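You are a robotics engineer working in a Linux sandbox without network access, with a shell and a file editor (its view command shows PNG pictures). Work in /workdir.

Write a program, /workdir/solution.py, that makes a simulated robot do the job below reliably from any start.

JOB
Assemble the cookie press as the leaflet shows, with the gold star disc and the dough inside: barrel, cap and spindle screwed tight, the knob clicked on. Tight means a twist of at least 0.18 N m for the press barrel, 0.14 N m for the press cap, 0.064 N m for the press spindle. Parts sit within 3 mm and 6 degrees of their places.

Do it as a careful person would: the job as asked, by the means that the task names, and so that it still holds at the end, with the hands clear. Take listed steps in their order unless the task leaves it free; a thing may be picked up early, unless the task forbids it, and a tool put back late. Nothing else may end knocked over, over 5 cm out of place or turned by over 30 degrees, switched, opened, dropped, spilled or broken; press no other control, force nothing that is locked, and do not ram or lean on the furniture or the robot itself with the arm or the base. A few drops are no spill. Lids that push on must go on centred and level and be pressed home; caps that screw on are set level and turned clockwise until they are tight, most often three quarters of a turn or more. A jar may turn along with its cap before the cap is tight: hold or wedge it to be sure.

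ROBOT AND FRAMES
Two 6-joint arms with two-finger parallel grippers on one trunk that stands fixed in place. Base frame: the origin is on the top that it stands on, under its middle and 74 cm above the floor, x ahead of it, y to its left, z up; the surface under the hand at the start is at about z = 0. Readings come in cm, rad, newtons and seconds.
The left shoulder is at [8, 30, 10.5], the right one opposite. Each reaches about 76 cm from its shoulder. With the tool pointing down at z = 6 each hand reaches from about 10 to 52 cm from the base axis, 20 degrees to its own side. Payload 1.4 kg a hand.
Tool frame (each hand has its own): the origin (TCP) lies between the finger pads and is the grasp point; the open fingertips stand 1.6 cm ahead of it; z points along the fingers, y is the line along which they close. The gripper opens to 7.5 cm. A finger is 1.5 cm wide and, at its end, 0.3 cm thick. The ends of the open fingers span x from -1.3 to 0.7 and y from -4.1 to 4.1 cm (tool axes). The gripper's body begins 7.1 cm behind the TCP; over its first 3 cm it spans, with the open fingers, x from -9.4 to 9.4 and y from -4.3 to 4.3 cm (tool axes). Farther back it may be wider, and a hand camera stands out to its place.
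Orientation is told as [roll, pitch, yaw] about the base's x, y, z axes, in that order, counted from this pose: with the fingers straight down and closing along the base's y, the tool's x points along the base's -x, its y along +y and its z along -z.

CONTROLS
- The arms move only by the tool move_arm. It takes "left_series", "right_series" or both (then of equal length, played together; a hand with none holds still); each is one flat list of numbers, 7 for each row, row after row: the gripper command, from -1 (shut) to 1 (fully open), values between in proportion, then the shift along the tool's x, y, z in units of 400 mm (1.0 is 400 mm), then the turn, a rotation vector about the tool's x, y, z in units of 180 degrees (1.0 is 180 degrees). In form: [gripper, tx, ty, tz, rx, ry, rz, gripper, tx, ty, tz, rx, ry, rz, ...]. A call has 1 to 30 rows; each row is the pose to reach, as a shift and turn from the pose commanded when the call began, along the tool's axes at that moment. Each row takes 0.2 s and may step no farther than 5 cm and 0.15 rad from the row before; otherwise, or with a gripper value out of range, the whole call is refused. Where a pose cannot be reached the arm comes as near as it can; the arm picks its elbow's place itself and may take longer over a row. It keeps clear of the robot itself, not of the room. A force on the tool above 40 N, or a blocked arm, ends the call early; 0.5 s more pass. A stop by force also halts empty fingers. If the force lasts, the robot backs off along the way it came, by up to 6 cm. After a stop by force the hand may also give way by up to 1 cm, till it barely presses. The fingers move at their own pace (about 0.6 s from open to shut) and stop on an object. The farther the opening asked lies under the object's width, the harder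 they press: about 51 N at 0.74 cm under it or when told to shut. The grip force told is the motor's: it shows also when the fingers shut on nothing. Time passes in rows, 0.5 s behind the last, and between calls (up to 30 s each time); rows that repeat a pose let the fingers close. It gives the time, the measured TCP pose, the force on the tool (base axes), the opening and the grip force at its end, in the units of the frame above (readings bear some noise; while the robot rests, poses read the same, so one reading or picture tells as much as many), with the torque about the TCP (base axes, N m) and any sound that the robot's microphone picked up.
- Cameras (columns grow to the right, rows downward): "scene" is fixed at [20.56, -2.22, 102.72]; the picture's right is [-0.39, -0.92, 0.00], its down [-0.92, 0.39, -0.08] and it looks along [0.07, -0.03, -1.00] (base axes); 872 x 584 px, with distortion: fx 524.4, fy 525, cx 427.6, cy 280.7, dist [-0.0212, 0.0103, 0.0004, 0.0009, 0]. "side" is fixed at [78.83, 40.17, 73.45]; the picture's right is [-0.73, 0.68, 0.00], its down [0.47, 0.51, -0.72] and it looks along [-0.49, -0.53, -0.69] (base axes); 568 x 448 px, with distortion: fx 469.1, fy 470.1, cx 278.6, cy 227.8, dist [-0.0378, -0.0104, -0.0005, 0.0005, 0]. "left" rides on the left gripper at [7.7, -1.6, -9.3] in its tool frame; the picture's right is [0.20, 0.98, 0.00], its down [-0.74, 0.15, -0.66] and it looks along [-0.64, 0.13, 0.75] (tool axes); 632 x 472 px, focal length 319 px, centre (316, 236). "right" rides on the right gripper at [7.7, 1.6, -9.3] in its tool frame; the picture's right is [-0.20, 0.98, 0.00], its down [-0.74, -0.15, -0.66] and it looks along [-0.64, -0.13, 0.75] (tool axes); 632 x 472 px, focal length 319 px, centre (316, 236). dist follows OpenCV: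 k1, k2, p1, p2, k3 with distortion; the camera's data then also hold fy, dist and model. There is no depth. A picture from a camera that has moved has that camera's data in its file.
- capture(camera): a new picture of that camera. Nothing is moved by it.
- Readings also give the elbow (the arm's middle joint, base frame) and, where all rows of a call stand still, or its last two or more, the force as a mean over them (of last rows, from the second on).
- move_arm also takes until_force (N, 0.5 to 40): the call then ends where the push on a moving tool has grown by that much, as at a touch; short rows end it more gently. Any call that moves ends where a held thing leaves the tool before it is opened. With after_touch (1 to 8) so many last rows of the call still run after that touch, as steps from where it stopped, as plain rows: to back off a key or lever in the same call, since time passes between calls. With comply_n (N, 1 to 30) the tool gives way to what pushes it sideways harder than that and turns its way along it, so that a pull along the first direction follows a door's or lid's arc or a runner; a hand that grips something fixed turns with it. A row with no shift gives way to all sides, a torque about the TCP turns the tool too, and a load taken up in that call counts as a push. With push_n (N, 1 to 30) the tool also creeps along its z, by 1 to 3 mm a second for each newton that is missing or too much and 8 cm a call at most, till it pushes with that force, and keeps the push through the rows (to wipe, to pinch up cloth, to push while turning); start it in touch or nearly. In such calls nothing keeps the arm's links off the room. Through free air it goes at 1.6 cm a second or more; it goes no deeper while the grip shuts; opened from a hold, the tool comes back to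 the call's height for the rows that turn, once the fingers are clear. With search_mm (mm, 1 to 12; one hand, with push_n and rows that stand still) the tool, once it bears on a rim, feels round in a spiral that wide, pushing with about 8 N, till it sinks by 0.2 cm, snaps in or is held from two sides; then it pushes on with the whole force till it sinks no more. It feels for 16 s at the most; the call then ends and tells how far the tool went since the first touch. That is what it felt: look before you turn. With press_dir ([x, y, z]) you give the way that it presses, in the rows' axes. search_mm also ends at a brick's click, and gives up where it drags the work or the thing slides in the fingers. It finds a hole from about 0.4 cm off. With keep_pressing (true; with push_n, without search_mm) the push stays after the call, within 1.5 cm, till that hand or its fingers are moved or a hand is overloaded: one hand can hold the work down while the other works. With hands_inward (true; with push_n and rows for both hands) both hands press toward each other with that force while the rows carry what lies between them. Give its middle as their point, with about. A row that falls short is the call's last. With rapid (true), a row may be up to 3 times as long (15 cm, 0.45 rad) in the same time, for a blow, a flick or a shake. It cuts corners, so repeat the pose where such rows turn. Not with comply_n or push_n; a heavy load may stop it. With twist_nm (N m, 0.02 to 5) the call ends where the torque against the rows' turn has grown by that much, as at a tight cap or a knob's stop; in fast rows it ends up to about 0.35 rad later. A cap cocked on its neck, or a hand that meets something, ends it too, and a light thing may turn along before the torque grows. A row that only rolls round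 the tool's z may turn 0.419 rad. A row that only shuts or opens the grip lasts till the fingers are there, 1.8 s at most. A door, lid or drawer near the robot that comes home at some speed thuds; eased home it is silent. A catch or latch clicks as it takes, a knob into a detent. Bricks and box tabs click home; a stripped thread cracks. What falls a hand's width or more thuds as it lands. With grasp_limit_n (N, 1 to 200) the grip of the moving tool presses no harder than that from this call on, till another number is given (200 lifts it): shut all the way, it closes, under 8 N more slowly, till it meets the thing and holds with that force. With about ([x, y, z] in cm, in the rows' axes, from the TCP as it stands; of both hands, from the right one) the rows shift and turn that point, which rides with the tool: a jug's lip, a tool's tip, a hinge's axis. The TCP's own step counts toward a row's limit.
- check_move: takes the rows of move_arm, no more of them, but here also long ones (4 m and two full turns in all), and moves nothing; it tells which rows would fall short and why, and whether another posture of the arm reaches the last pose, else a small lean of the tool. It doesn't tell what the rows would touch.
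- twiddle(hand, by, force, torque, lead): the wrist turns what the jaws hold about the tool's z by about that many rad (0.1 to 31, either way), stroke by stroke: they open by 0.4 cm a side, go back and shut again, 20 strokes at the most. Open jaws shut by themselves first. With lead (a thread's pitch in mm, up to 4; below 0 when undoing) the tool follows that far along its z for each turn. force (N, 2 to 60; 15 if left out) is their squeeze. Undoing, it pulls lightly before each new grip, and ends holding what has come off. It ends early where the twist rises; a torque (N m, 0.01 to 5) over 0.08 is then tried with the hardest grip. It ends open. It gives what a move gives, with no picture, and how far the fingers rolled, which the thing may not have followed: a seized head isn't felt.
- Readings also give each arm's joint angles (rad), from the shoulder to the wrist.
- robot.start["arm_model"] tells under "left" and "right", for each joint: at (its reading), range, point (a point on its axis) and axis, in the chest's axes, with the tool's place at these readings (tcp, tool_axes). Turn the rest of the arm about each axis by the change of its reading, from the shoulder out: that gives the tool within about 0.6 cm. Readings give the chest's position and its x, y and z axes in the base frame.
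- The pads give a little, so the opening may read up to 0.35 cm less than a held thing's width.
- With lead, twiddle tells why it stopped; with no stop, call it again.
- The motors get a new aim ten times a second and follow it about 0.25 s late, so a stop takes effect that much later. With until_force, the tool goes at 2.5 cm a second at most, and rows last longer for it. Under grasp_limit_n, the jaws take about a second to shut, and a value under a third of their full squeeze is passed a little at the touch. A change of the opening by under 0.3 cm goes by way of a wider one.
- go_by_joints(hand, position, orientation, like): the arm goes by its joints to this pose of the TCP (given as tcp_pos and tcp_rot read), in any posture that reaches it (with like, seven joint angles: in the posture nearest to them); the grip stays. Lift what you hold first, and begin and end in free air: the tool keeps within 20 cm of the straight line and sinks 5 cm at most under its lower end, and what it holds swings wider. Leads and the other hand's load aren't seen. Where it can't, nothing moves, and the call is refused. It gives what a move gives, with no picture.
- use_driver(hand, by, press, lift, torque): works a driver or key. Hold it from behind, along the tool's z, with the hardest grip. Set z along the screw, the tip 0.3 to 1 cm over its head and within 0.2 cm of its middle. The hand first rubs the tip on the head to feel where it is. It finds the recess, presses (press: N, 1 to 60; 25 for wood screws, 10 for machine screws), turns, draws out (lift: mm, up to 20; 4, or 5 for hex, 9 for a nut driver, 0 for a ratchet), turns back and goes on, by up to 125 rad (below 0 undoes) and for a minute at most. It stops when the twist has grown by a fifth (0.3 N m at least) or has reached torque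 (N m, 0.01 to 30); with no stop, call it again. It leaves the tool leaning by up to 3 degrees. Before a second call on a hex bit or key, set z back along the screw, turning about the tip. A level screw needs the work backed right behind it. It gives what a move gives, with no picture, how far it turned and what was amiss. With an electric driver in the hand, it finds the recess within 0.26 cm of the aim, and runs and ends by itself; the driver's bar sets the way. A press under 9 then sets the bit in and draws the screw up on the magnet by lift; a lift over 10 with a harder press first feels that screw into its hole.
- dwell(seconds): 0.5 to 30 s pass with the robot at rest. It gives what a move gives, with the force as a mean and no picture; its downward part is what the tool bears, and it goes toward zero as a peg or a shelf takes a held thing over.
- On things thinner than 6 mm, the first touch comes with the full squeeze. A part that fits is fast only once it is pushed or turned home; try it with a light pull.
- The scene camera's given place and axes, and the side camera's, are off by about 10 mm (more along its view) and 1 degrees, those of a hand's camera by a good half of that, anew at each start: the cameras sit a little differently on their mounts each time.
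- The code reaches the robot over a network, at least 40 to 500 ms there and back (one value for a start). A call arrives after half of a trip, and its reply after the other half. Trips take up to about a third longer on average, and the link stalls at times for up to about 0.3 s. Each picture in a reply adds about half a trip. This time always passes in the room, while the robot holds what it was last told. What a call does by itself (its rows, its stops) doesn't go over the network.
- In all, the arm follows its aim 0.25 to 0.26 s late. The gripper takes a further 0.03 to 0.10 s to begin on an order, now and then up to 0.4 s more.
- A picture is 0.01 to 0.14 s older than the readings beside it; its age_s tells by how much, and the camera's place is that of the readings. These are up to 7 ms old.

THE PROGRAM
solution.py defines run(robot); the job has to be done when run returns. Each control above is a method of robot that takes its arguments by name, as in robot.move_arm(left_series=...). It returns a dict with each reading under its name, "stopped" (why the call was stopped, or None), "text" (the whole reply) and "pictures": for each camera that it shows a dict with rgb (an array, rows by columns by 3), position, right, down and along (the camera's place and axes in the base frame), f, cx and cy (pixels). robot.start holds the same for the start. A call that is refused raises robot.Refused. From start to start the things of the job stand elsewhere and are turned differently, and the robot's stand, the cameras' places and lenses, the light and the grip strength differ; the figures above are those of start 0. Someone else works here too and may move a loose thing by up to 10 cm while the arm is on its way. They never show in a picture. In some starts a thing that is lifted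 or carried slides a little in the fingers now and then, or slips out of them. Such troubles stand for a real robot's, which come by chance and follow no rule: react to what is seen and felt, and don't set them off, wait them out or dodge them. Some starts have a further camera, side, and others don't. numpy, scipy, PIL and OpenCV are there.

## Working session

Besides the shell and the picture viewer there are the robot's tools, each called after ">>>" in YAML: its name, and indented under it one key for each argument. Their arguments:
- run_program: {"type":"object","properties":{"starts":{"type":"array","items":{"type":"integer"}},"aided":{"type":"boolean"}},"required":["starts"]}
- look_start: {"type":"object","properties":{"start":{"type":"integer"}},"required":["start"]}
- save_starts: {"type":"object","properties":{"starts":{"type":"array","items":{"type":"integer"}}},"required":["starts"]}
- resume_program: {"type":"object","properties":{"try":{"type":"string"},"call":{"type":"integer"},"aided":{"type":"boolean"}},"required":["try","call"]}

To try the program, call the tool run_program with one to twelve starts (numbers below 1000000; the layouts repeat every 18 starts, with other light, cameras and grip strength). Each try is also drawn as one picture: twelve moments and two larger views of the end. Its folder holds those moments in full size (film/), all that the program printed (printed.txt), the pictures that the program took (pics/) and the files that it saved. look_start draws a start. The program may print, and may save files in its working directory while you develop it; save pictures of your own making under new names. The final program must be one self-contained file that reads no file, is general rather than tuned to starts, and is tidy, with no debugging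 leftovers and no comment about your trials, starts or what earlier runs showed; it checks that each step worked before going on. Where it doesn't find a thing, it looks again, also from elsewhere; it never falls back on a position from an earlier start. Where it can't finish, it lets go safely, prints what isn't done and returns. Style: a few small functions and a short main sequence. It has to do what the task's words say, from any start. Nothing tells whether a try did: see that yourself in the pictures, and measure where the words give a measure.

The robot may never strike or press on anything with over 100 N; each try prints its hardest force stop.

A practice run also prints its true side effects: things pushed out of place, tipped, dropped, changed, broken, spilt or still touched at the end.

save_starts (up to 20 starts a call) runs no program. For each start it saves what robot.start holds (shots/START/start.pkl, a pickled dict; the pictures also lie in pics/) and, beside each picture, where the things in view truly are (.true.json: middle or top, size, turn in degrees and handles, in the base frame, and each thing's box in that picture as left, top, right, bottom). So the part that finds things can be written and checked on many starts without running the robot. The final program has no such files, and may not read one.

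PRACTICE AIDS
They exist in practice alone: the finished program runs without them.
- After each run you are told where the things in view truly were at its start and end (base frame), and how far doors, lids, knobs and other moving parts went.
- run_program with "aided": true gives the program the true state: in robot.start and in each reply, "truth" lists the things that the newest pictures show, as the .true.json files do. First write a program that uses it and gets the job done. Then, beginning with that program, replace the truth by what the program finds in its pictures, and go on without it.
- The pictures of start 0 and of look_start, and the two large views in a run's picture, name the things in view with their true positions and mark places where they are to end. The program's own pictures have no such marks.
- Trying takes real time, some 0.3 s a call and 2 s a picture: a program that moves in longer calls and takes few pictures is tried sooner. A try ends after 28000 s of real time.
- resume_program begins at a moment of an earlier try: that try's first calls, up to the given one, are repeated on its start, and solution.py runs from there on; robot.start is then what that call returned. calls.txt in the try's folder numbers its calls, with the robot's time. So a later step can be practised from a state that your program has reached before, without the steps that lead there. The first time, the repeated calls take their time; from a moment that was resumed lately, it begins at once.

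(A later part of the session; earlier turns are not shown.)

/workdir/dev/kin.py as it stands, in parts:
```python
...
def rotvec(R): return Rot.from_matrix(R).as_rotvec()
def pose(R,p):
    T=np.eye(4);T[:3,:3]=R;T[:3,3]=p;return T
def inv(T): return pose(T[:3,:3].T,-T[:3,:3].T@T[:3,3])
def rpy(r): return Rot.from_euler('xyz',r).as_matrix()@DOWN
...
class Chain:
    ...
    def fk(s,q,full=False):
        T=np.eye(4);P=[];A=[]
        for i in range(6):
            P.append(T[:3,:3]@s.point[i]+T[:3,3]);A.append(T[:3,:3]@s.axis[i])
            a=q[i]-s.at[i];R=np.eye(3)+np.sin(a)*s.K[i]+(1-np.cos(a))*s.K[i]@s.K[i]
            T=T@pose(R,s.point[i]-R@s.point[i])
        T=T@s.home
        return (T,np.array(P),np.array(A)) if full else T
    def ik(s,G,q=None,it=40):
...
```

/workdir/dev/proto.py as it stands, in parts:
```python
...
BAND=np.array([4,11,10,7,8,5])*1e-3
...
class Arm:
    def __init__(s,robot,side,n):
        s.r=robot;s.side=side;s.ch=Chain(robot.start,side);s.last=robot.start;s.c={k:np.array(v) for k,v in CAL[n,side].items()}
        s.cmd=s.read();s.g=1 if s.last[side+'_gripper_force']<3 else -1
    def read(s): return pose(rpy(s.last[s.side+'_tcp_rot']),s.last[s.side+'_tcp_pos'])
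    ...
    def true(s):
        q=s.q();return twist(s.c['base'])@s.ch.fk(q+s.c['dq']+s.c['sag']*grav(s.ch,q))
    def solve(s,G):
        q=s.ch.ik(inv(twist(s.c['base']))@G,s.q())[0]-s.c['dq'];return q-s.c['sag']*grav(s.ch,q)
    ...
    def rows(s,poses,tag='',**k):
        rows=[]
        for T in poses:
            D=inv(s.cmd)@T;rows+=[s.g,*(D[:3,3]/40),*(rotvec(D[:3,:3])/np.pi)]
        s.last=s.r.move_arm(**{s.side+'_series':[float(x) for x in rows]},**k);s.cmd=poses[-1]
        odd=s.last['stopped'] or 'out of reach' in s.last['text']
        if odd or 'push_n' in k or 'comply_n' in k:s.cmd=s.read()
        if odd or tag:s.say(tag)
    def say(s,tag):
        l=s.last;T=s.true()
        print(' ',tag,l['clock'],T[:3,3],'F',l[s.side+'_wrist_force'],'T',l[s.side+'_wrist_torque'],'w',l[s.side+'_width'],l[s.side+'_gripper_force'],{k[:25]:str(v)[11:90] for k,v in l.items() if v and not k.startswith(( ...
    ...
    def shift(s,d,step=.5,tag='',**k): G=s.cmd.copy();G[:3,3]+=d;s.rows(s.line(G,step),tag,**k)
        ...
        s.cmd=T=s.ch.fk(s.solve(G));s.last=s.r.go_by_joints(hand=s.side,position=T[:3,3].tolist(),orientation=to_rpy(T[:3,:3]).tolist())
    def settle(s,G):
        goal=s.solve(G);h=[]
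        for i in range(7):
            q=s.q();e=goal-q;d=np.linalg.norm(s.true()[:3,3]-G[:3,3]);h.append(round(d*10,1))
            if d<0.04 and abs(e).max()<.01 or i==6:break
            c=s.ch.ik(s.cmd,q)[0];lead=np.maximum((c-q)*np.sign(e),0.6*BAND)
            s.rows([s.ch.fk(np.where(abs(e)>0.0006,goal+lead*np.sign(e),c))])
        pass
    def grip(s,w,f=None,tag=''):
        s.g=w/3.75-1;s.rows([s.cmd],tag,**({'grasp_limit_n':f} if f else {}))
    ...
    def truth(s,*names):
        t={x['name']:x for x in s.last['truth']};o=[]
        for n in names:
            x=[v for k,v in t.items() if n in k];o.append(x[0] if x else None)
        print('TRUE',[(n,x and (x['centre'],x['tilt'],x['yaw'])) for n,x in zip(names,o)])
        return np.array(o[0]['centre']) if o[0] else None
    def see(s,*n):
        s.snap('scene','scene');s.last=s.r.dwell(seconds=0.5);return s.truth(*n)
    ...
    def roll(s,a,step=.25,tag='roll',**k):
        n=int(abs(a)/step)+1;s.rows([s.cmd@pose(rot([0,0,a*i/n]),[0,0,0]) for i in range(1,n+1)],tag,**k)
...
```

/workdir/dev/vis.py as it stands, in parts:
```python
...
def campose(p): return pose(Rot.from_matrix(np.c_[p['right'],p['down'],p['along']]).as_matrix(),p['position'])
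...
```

```bash
cd /workdir/dev; python3 - <<'EOF'
s=open('proto.py').read()
a=s.index("    def settle");b=s.index("    def grip")
s=s[:a]+'''    def settle(s,G):
        goal=s.solve(G);h=[]
        for i in range(9):
            q=s.q();e=goal-q;d=np.linalg.norm(s.true()[:3,3]-G[:3,3]);h.append(round(d*10,1))
            if d<0.05 and abs(e).max()<.01 or i==8:break
            sg=np.sign(e);dc=np.where(abs(e)>0.0007,0.9*e+sg*np.maximum(0.6*BAND-sg*s.lag,0),0)
            s.rows([s.cmd@inv(s.ch.fk(q))@s.ch.fk(q+dc)])
        if VERB:print('  settle',*h)
'''+s[b:]
s=s.replace("        s.last=s.r.move_arm(","        q0=s.q();c0=s.ch.ik(s.cmd,q0)[0]\n        s.last=s.r.move_arm(").replace("        odd=s.last","        s.lag=np.clip(s.lag+s.ch.ik(s.cmd,s.q())[0]-c0-s.q()+q0,-BAND,BAND)\n        odd=s.last").replace("s.cmd=s.read();s.g=","s.lag=np.zeros(6);s.cmd=s.read();s.g=").replace("LOG=[]","LOG=[];VERB=1")
open('proto.py','w').write(s)
EOF
cat > e6.py <<'EOF'
def main(robot):
    L,R=Arm(robot,'left','14'),Arm(robot,'right','14')
    def rel():
        t={x['name']:x['yaw'] for x in R.last['truth']};return (t['press barrel']-t['press foot ring'])%360,t['press foot ring']
    def series(a,f,n):
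        o=[]
        for i in range(n):R.roll(a,tag='',push_n=f);o.append('%d/%d %.2f/%.0f'%(*rel(),R.last['right_wrist_torque'][2],R.last['right_wrist_force'][2]))
        print(a,f,' | '.join(o))
    R.see('barrel');R.say('dwell')
    for f in(6,12,18,24,29):series(-.08,f,5)
    series(-.2,29,5)
    for f in(6,18,29):series(.1,f,4)
    series(.1,29,8)
    print(R.last['text'][-300:])
    R.say('a');R.last=robot.dwell(seconds=1);R.say('dwell');R.grip(6.5,tag='open');R.shift([0,0,1],tag='up1');R.truth('barrel')
    for d in([.3,0,0],[0,.3,0],[-.1,0,.1],[0,-.1,0]):G=R.true();G[:3,3]+=d;R.settle(G)
EOF
cat kin.py cal.py proto.py e6.py > ../solution.py
```

```text
(no output)
```

>>> resume_program:
  try: "008_start14"
  call: 299
  aided: true

```text
start 14: the program ran to its end; ended at 473 s after 83 calls; force stops 0; side effects: none; picture: runs/009_start14/film.png
truly, at the start (base frame, cm): press foot ring middle [34.3, -6.3, 2.9], turned -158.0 degrees; star disc middle [30.5, 13.2, 2.8], turned -90.0 degrees; sealing ring middle [38.5, 11.7, 2.8], turned -90.0 degrees; dough roll middle [37.0, 2.4, 5.2], turned -167.0 degrees; press piston middle [22.6, -30.9, 1.6], turned 127.0 degrees; press barrel middle [21.2, -1.2, 5.5], turned -59.0 degrees; press cap middle [30.8, -21.3, 2.7], turned -38.0 degrees; press spindle middle [20.7, 6.8, 4.3], turned -152.0 degrees; press knob middle [44.6, -5.0, 2.6], turned -81.0 degrees; slit disc middle [30.5, 21.2, 2.8], turned -90.0 degrees; cookie press board middle [43.0, -1.8, 2.1], turned -90.0 degrees; leaflet middle [71.3, -2.4, 13.3], turned -90.0 degrees
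truly, at the end (base frame, cm): press foot ring middle [11.8, -14.0, 1.7], turned 33.0 degrees; dough roll middle [37.0, 2.4, 5.2], turned -167.0 degrees; press piston middle [22.6, -30.9, 1.6], turned 127.0 degrees; press barrel middle [11.8, -14.0, 7.5], turned -162.0 degrees; press cap middle [30.8, -21.3, 2.7], turned -39.0 degrees; press spindle middle [20.7, 6.8, 4.3], turned -152.0 degrees; press knob middle [44.6, -5.0, 2.6], turned -81.0 degrees; slit disc middle [30.5, 21.2, 2.8], turned -90.0 degrees; cookie press board middle [43.0, -1.8, 2.1], turned -90.0 degrees
TRUE [('barrel', ([9.4, -13.2, 7.5], 0, 138.0))]
  dwell 396.9 [  9.91 -13.03  11.26] F [1.7, -0.9, 24.1] T [-0.13, -0.13, 0.25] w 4.81 31.9 {}
-0.08 6 162/-23 -0.09/16 | 161/-19 -0.15/12 | 161/-14 -0.19/12 | 162/-10 -0.06/9 | 161/-5 -0.04/9
-0.08 12 162/-1 -0.17/11 | 161/4 -0.13/12 | 162/8 -0.16/13 | 162/12 -0.18/12 | 162/17 -0.11/13
-0.08 18 162/21 -0.22/18 | 163/25 -0.21/16 | 165/27 -0.15/19 | 170/27 -0.13/19 | 175/27 -0.13/19
-0.08 24 179/27 -0.07/23 | 184/27 -0.12/24 | 189/27 -0.08/25 | 193/27 -0.07/26 | 197/28 -0.13/26
-0.08 29 201/28 -0.16/28 | 206/28 -0.11/25 | 211/28 -0.12/26 | 214/29 -0.09/29 | 218/29 -0.16/30
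-0.2 29 225/34 -0.14/31 | 227/42 -0.20/30 | 235/46 -0.15/30 | 235/57 -0.16/27 | 236/67 -0.07/25
0.1 6 232/67 -0.06/17 | 227/67 0.01/16 | 222/67 0.05/13 | 217/67 0.02/11
0.1 18 212/67 0.03/15 | 206/67 0.03/17 | 201/67 0.04/17 | 197/66 0.03/19
0.1 29 191/66 0.00/20 | 187/66 0.00/23 | 182/65 -0.02/25 | 176/65 0.02/26
0.1 29 171/64 0.07/26 | 168/62 0.05/24 | 167/57 0.08/25 | 166/53 0.12/25 | 166/48 0.07/24 | 166/42 0.14/25 | 166/37 0.17/26 | 166/30 0.17/22
per_force: 25.1
right_joint angles: [1.466, -0.204, 0.0, 2.159, 1.127, 1.653, -0.126]
right_elbow: [5.71, -33.35, 36.36]
right joints allow a turn about the tool's z of: [2.269, -2.094]
chest position: [-0.02, -0.0, 10.49]
chest axes: [[1.0, 0.0, 0.0001], [0.0, 1.0, -0.0001], [-0.0001, 0.0001, 1.0]]
  a 443.3 [ 12.39 -13.57   8.42] F [2.3, 0.5, 21.7] T [-0.37, -0.06, 0.17] w 4.82 25.1 {}
  dwell 445.0 [ 12.3  -13.55   8.33] F [3.2, -1.1, 20.2] T [-0.38, 0.22, 0.09] w 4.82 27.2 {}
  open 446.1 [ 11.26 -13.02   6.68] F [2.0, -0.8, 8.2] T [0.09, 0.03, 0.05] w 6.54 0.7 {}
  up1 447.2 [ 11.15 -12.96   6.73] F [0.5, -1.1, -0.1] T [-0.01, -0.02, 0.04] w 6.53 0.8 {}
TRUE [('barrel', ([11.7, -14.1, 7.6], 1, -161.0))]
  settle 3.0 3.4 2.3 1.9 2.3 2.0 1.1 1.5 1.4
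  settle 3.0 1.1 1.4 1.3 0.9 1.1 1.0 0.4
  settle 1.4 0.9 2.4 1.7 1.2 1.1 0.7 0.5
  settle 1.0 1.9 1.5 1.3 1.1 0.5 0.4
```

```bash
cd /workdir/dev
cat > a9.py <<'EOF'
from kin import *
import pickle
np.set_printoptions(precision=3,suppress=True,linewidth=220)
for run in('003_start12','003_start14','003_start17'):
    st,LOG=pickle.load(open(f'../runs/{run}/log.pkl','rb'))
    for side in('left','right'):
        ch=Chain(st,side);E=[];U=[]
        for l in LOG:
            if l[0]!=side:continue
            q=ch.ik(pose(rpy(l[2][side+'_tcp_rot']),l[2][side+'_tcp_pos']),np.delete(l[2][side+'_joint angles'],2))[0];c=ch.ik(l[1],q)[0];T,P,A=ch.fk(q,True)
            if abs(c-q).max()>.04:continue
            E.append(c-q);U.append(np.cross(A,T[:3,3]-P)@l[2][side+'_wrist_force']/100+A@l[2][side+'_wrist_torque'])
        E,U=np.array(E),np.array(U);f=np.array([np.polyfit(E[:,i],U[:,i],1) for i in range(6)])
        print(run,side,'K',f[:,0].round(1),'b',f[:,1],'res',(U-E*f[:,0]-f[:,1]).std(0))
for side in('left','right'):
  M=[];G=[]
  for i in range(18):
    s=pickle.load(open(f'../shots/{i}/start.pkl','rb'));m=inv(pose(rpy(s[side+'_tcp_rot']),s[side+'_tcp_pos']))@campose(s['pictures'][side]);M.append(np.r_[m[:3,3],rotvec(m[:3,:3])])
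    c=Chain(s,side);P=c.point;W=P[4]+c.axis[4]*((P[3]-P[4])@c.axis[4])
    G.append([*P[0],np.hypot(*(P[1]-P[0])[:2]),P[1,2],np.linalg.norm(P[2]-P[1]),np.linalg.norm(P[3]-P[2]),np.linalg.norm(W-P[3]),*(c.home[:3,:3].T@(c.home[:3,3]-W))])
  print(np.mean(M,0),np.std(M,0));print(np.mean(G,0),np.std(G,0))
EOF
python3 a9.py
```

```text
003_start12 left K [-34.9  23.6 -70.8  14.6   2.3  -2. ] b [-0.036 -0.022  0.034 -0.02   0.015  0.002] res [0.385 0.277 0.612 0.611 0.135 0.078]
003_start12 right K [-26.4  17.8 -74.1  18.5  -1.9  -9.1] b [-0.006  0.116  0.199  0.169 -0.022  0.031] res [0.435 0.273 0.591 0.691 0.098 0.054]
003_start14 left K [ -2.4  34.4 -77.3 -19.3   0.5  -5.6] b [-0.024  0.089  0.199  0.267  0.     0.014] res [0.313 0.25  0.588 0.648 0.118 0.097]
003_start14 right K [-26.8  19.7 -68.3  23.5  -1.6   0.1] b [ 0.078  0.078 -0.141  0.136  0.007  0.014] res [0.263 0.286 0.636 0.579 0.097 0.088]
003_start17 left K [ -9.7  20.3 -80.3  35.4  -1.2  -1.9] b [-0.125  0.066 -0.028  0.022  0.027 -0.01 ] res [0.425 0.381 0.697 0.712 0.15  0.099]
003_start17 right K [-17.3  25.7 -80.6  17.1  -3.1  -2.7] b [-0.082  0.141  0.131  0.176  0.009  0.014] res [0.254 0.33  0.667 0.764 0.121 0.103]Traceback (most recent call last):
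  File "/workdir/dev/a9.py", line 18, in <module>
    s=pickle.load(open(f'../shots/{i}/start.pkl','rb'));m=inv(pose(rpy(s[side+'_tcp_rot']),s[side+'_tcp_pos']))@campose(s['pictures'][side]);M.append(np.r_[m[:3,3],rotvec(m[:3,:3])])
                                                                                                                ^^^^^^^
NameError: name 'campose' is not defined
```

```bash
cd /workdir && ls -la . dev runs && cat dev/kin.py dev/proto.py dev/cal.py
```

```text
.:
total 48
drwxr-xr-x  8 agent agent 4096 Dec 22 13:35 .
drwxr-xr-x 22 root  root  4096 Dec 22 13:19 ..
drwxr-xr-x  2 agent agent 4096 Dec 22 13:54 dev
drwxr-xr-x  2 agent agent 4096 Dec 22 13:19 pics
drwxr-xr-x 12 agent agent 4096 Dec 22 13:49 runs
drwxr-xr-x 20 agent agent 4096 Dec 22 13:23 shots
-rw-r--r--  1 agent agent 8715 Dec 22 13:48 solution.py
drwxr-xr-x  3 agent agent 4096 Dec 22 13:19 start0
drwxr-xr-x  2 agent agent 4096 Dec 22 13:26 v

dev:
total 104
drwxr-xr-x 2 agent agent 4096 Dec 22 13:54 .
drwxr-xr-x 8 agent agent 4096 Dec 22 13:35 ..
-rw-r--r-- 1 agent agent  479 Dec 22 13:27 a1.py
-rw-r--r-- 1 agent agent 1034 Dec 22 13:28 a2.py
-rw-r--r-- 1 agent agent 1117 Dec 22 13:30 a3.py
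-rw-r--r-- 1 agent agent 2190 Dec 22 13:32 a4.py
-rw-r--r-- 1 agent agent 2138 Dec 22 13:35 a4b.py
-rw-r--r-- 1 agent agent 1276 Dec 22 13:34 a5.py
-rw-r--r-- 1 agent agent 1359 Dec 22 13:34 a6.py
-rw-r--r-- 1 agent agent  807 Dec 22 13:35 a7.py
-rw-r--r-- 1 agent agent 1784 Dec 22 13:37 a8.py
-rw-r--r-- 1 agent agent 1386 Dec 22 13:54 a9.py
-rw-r--r-- 1 agent agent 1662 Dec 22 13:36 cal.py
-rw-r--r-- 1 agent agent 2597 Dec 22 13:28 camfit.py
-rw-r--r-- 1 agent agent 2099 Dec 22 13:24 e1.py
-rw-r--r-- 1 agent agent 1286 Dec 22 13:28 e2.py
-rw-r--r-- 1 agent agent 1673 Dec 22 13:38 e3.py
-rw-r--r-- 1 agent agent 1535 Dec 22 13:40 e4.py
-rw-r--r-- 1 agent agent  464 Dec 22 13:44 e5.py
-rw-r--r-- 1 agent agent  843 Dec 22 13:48 e6.py
-rw-r--r-- 1 agent agent 1965 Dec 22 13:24 kin.py
-rw-r--r-- 1 agent agent  811 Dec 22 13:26 mont.py
-rw-r--r-- 1 agent agent 4245 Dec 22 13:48 proto.py
-rw-r--r-- 1 agent agent 4517 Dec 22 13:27 vis.py

runs:
total 48
drwxr-xr-x 12 agent agent 4096 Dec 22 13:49 .
drwxr-xr-x  8 agent agent 4096 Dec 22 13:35 ..
drwxr-xr-x  4 agent agent 4096 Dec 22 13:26 002_start0
drwxr-xr-x  4 agent agent 4096 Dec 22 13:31 003_start12
drwxr-xr-x  4 agent agent 4096 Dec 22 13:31 003_start14
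drwxr-xr-x  4 agent agent 4096 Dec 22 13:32 003_start17
drwxr-xr-x  4 agent agent 4096 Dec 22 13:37 004_start14
drwxr-xr-x  4 agent agent 4096 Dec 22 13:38 005_start14
drwxr-xr-x  4 agent agent 4096 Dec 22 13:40 006_start14
drwxr-xr-x  4 agent agent 4096 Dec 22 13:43 007_start14
drwxr-xr-x  3 agent agent 4096 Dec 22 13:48 008_start14
drwxr-xr-x  4 agent agent 4096 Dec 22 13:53 009_start14
import numpy as np
from scipy.spatial.transform import Rotation as Rot
DOWN = np.diag([-1.0, 1.0, -1.0])
UP = np.array([0.0, 0.0, 1.0])
def unit(v):
    v=np.asarray(v,float); return v/np.linalg.norm(v)
def rot(v): return Rot.from_rotvec(v).as_matrix()
def rotvec(R): return Rot.from_matrix(R).as_rotvec()
def pose(R,p):
    T=np.eye(4);T[:3,:3]=R;T[:3,3]=p;return T
def inv(T): return pose(T[:3,:3].T,-T[:3,:3].T@T[:3,3])
def rpy(r): return Rot.from_euler('xyz',r).as_matrix()@DOWN
def to_rpy(R): return Rot.from_matrix(R@DOWN).as_euler('xyz')
class Chain:
    def __init__(s,start,side):
        m=start['arm_model'][side]; k=[0,1,3,4,5,6]
        C=np.array(start['chest axes']).T; c=np.array(start['chest position'])
        s.at=np.array(m['at'])[k]; s.range=np.array(m['range'])[k]
        s.point=np.array(m['point'])[k]@C.T+c
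        s.axis=np.array([unit(a) for a in np.array(m['axis'])[k]@C.T])
        s.home=pose(Rot.from_matrix(C@np.array(m['tool_axes']).T).as_matrix(),C@m['tcp']+c)
        s.K=[np.cross(np.eye(3),a) for a in s.axis]
    def fk(s,q,full=False):
        T=np.eye(4);P=[];A=[]
        for i in range(6):
            P.append(T[:3,:3]@s.point[i]+T[:3,3]);A.append(T[:3,:3]@s.axis[i])
            a=q[i]-s.at[i];R=np.eye(3)+np.sin(a)*s.K[i]+(1-np.cos(a))*s.K[i]@s.K[i]
            T=T@pose(R,s.point[i]-R@s.point[i])
        T=T@s.home
        return (T,np.array(P),np.array(A)) if full else T
    def ik(s,G,q=None,it=40):
        q=s.at.copy() if q is None else np.array(q,float)
        for _ in range(it):
            T,P,A=s.fk(q,True)
            e=np.r_[G[:3,3]-T[:3,3],20*rotvec(G[:3,:3]@T[:3,:3].T)]
            if np.linalg.norm(e)<0.01:break
            J=np.vstack([np.cross(A,T[:3,3]-P).T,20*A.T])
            d=np.linalg.solve(J.T@J+0.5*np.eye(6),J.T@e)
            q+=d*min(1,0.5/np.abs(d).max())
        margin=min((q-s.range[:,0]).min(),(s.range[:,1]-q).min())
        return q,(margin if np.linalg.norm(e)<0.1 else -9)
import pickle,time
np.set_printoptions(precision=2,suppress=True,linewidth=200)
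LOG=[];VERB=1
BAND=np.array([4,11,10,7,8,5])*1e-3
def twist(d): d=np.asarray(d,float);return pose(rot(d[3:]),d[:3])
def grav(ch,q):
    T,P,A=ch.fk(q,True)
    cs=[(P[1]+P[2])/2,(P[2]+P[3])/2,P[3],(P[5]*2+T[:3,3])/3];ms=[1.2,0.9,0.5,1.0];last=[1,2,2,5]
    return np.array([sum(m*np.cross(c-P[i],[0,0,-.098])@A[i] for c,m,l in zip(cs,ms,last) if l>=i) for i in range(6)])
def up(G,h): G=G.copy();G[2,3]+=h;return G
class Arm:
    def __init__(s,robot,side,n):
        s.r=robot;s.side=side;s.ch=Chain(robot.start,side);s.last=robot.start;s.c={k:np.array(v) for k,v in CAL[n,side].items()}
        s.lag=np.zeros(6);s.cmd=s.read();s.g=1 if s.last[side+'_gripper_force']<3 else -1
    def read(s): return pose(rpy(s.last[s.side+'_tcp_rot']),s.last[s.side+'_tcp_pos'])
    def q(s): return s.ch.ik(s.read(),np.delete(s.last[s.side+'_joint angles'],2))[0]
    def true(s):
        q=s.q();return twist(s.c['base'])@s.ch.fk(q+s.c['dq']+s.c['sag']*grav(s.ch,q))
    def solve(s,G):
        q=s.ch.ik(inv(twist(s.c['base']))@G,s.q())[0]-s.c['dq'];return q-s.c['sag']*grav(s.ch,q)
    def at(s,p,pitch=0,roll=0):
        b=s.ch.point[0];return pose(rot(np.arctan2(p[1]-b[1],p[0]-b[0])*UP)@rot([0,-pitch,0])@rot(roll*UP)@DOWN,p)
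    def rows(s,poses,tag='',**k):
        rows=[]
        for T in poses:
            D=inv(s.cmd)@T;rows+=[s.g,*(D[:3,3]/40),*(rotvec(D[:3,:3])/np.pi)]
        q0=s.q();c0=s.ch.ik(s.cmd,q0)[0]
        s.last=s.r.move_arm(**{s.side+'_series':[float(x) for x in rows]},**k);s.cmd=poses[-1]
        s.lag=np.clip(s.lag+s.ch.ik(s.cmd,s.q())[0]-c0-s.q()+q0,-BAND,BAND)
        odd=s.last['stopped'] or 'out of reach' in s.last['text']
        if odd or 'push_n' in k or 'comply_n' in k:s.cmd=s.read()
        if odd or tag:s.say(tag)
    def say(s,tag):
        l=s.last;T=s.true()
        print(' ',tag,l['clock'],T[:3,3],'F',l[s.side+'_wrist_force'],'T',l[s.side+'_wrist_torque'],'w',l[s.side+'_width'],l[s.side+'_gripper_force'],{k[:25]:str(v)[11:90] for k,v in l.items() if v and not k.startswith(('stopped ','left_','right_','chest','truth','text','pict','clock')) and 'allow a turn' not in k})
    def line(s,G,step=2.5):
        D=inv(s.cmd)@G;v=rotvec(D[:3,:3]);n=min(28,int(max(np.linalg.norm(D[:3,3])/step,np.linalg.norm(v)/0.12))+1)
        return [s.cmd@pose(rot(v*i/n),D[:3,3]*i/n) for i in range(1,n+1)]
    def go(s,G,step=2.5,tag='',**k): s.rows(s.line(s.ch.fk(s.solve(G)),step),tag,**k)
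    def shift(s,d,step=.5,tag='',**k): G=s.cmd.copy();G[:3,3]+=d;s.rows(s.line(G,step),tag,**k)
    def jgo(s,G):
        s.cmd=T=s.ch.fk(s.solve(G));s.last=s.r.go_by_joints(hand=s.side,position=T[:3,3].tolist(),orientation=to_rpy(T[:3,:3]).tolist())
    def settle(s,G):
        goal=s.solve(G);h=[]
        for i in range(9):
            q=s.q();e=goal-q;d=np.linalg.norm(s.true()[:3,3]-G[:3,3]);h.append(round(d*10,1))
            if d<0.05 and abs(e).max()<.01 or i==8:break
            sg=np.sign(e);dc=np.where(abs(e)>0.0007,0.9*e+sg*np.maximum(0.6*BAND-sg*s.lag,0),0)
            s.rows([s.cmd@inv(s.ch.fk(q))@s.ch.fk(q+dc)])
        if VERB:print('  settle',*h)
    def grip(s,w,f=None,tag=''):
        s.g=w/3.75-1;s.rows([s.cmd],tag,**({'grasp_limit_n':f} if f else {}))
    def snap(s,tag,cam=None):
        r=s.r.capture(camera=cam or s.side);LOG.append((cam or s.side,tag,s.last,r));return r
    def truth(s,*names):
        t={x['name']:x for x in s.last['truth']};o=[]
        for n in names:
            x=[v for k,v in t.items() if n in k];o.append(x[0] if x else None)
        print('TRUE',[(n,x and (x['centre'],x['tilt'],x['yaw'])) for n,x in zip(names,o)])
        return np.array(o[0]['centre']) if o[0] else None
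    def see(s,*n):
        s.snap('scene','scene');s.last=s.r.dwell(seconds=0.5);return s.truth(*n)
    def park(s): p=[21,30 if s.side=='left' else -30,28];s.cmd=pose(rpy([0,-.85,0]),p);s.last=s.r.go_by_joints(hand=s.side,position=p,orientation=[0,-.85,0])
    def roll(s,a,step=.25,tag='roll',**k):
        n=int(abs(a)/step)+1;s.rows([s.cmd@pose(rot([0,0,a*i/n]),[0,0,0]) for i in range(1,n+1)],tag,**k)
def run(robot):
    try: main(robot)
    finally: pickle.dump((robot.start,LOG),open('log.pkl','wb'))
CAL={('12', 'left'): {'dq': [0.00161, -0.00715, -0.03343, -0.01492, 0.00041, 0.00372], 'mount': [-0.3724, 0.98705, -0.67179, -0.00377, -0.00346, 0.00401], 'sag': [0.0, 0.00086, 0.00745, -0.00198, 0.00375, 0.00447], 'base': [-0.11868, -0.08076, -0.42052, 0.00482, -0.00908, 0.00256]}, ('14', 'left'): {'dq': [0.00736, -0.01119, 0.00193, -0.05186, -0.0444, -0.01593], 'mount': [-0.35893, 0.77317, -0.53628, 0.002, -0.00656, 0.00369], 'sag': [0.0, 0.00089, 0.00042, 0.00502, 0.00686, 0.00678], 'base': [-0.61962, 0.25663, -0.05126, 0.01047, -0.00115, 0.01653]}, ('17', 'left'): {'dq': [-0.02939, -0.00518, -0.02873, 0.06885, -0.02918, 0.05722], 'mount': [-0.36546, -0.28802, 0.4364, 0.00232, 0.00939, 0.0008], 'sag': [0.0, 0.0012, 0.00609, -0.00139, 0.01035, -0.00579], 'base': [1.09495, 0.43553, -0.96012, 0.00569, -0.01436, -0.01856]}, ('12', 'right'): {'dq': [-0.01833, 0.00213, -0.0175, 0.03063, -0.03864, 0.09967], 'mount': [0.23684, 0.8447, -0.16031, -0.00909, -0.00128, 0.00377], 'sag': [0.0, 0.00056, 0.00314, -0.0002, 0.00089, 0.00058], 'base': [0.67999, -0.74577, -0.7985, -0.00947, -0.01594, 0.0099]}, ('14', 'right'): {'dq': [-0.03151, -0.00648, -0.0291, 0.10949, 0.01665, -0.03631], 'mount': [-0.46811, -0.08619, 0.17444, -0.00573, -0.00412, 0.0011], 'sag': [-0.0, 0.00125, 0.00474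, 0.00484, 0.00866, -0.00263], 'base': [1.48022, 0.24232, -0.96843, -0.00495, -0.00464, 0.03119]}, ('17', 'right'): {'dq': [-0.02458, -0.0101, 0.0068, 0.01607, -0.06497, 0.0068], 'mount': [-0.03091, -0.02813, 0.6789, 0.00263, -0.00645, 7e-05], 'sag': [0.0, 0.00101, 0.00118, 0.00315, 0.01104, 0.00089], 'base': [0.52324, -0.49433, -0.54245, -0.0098, -0.01427, 0.00638]}}
```

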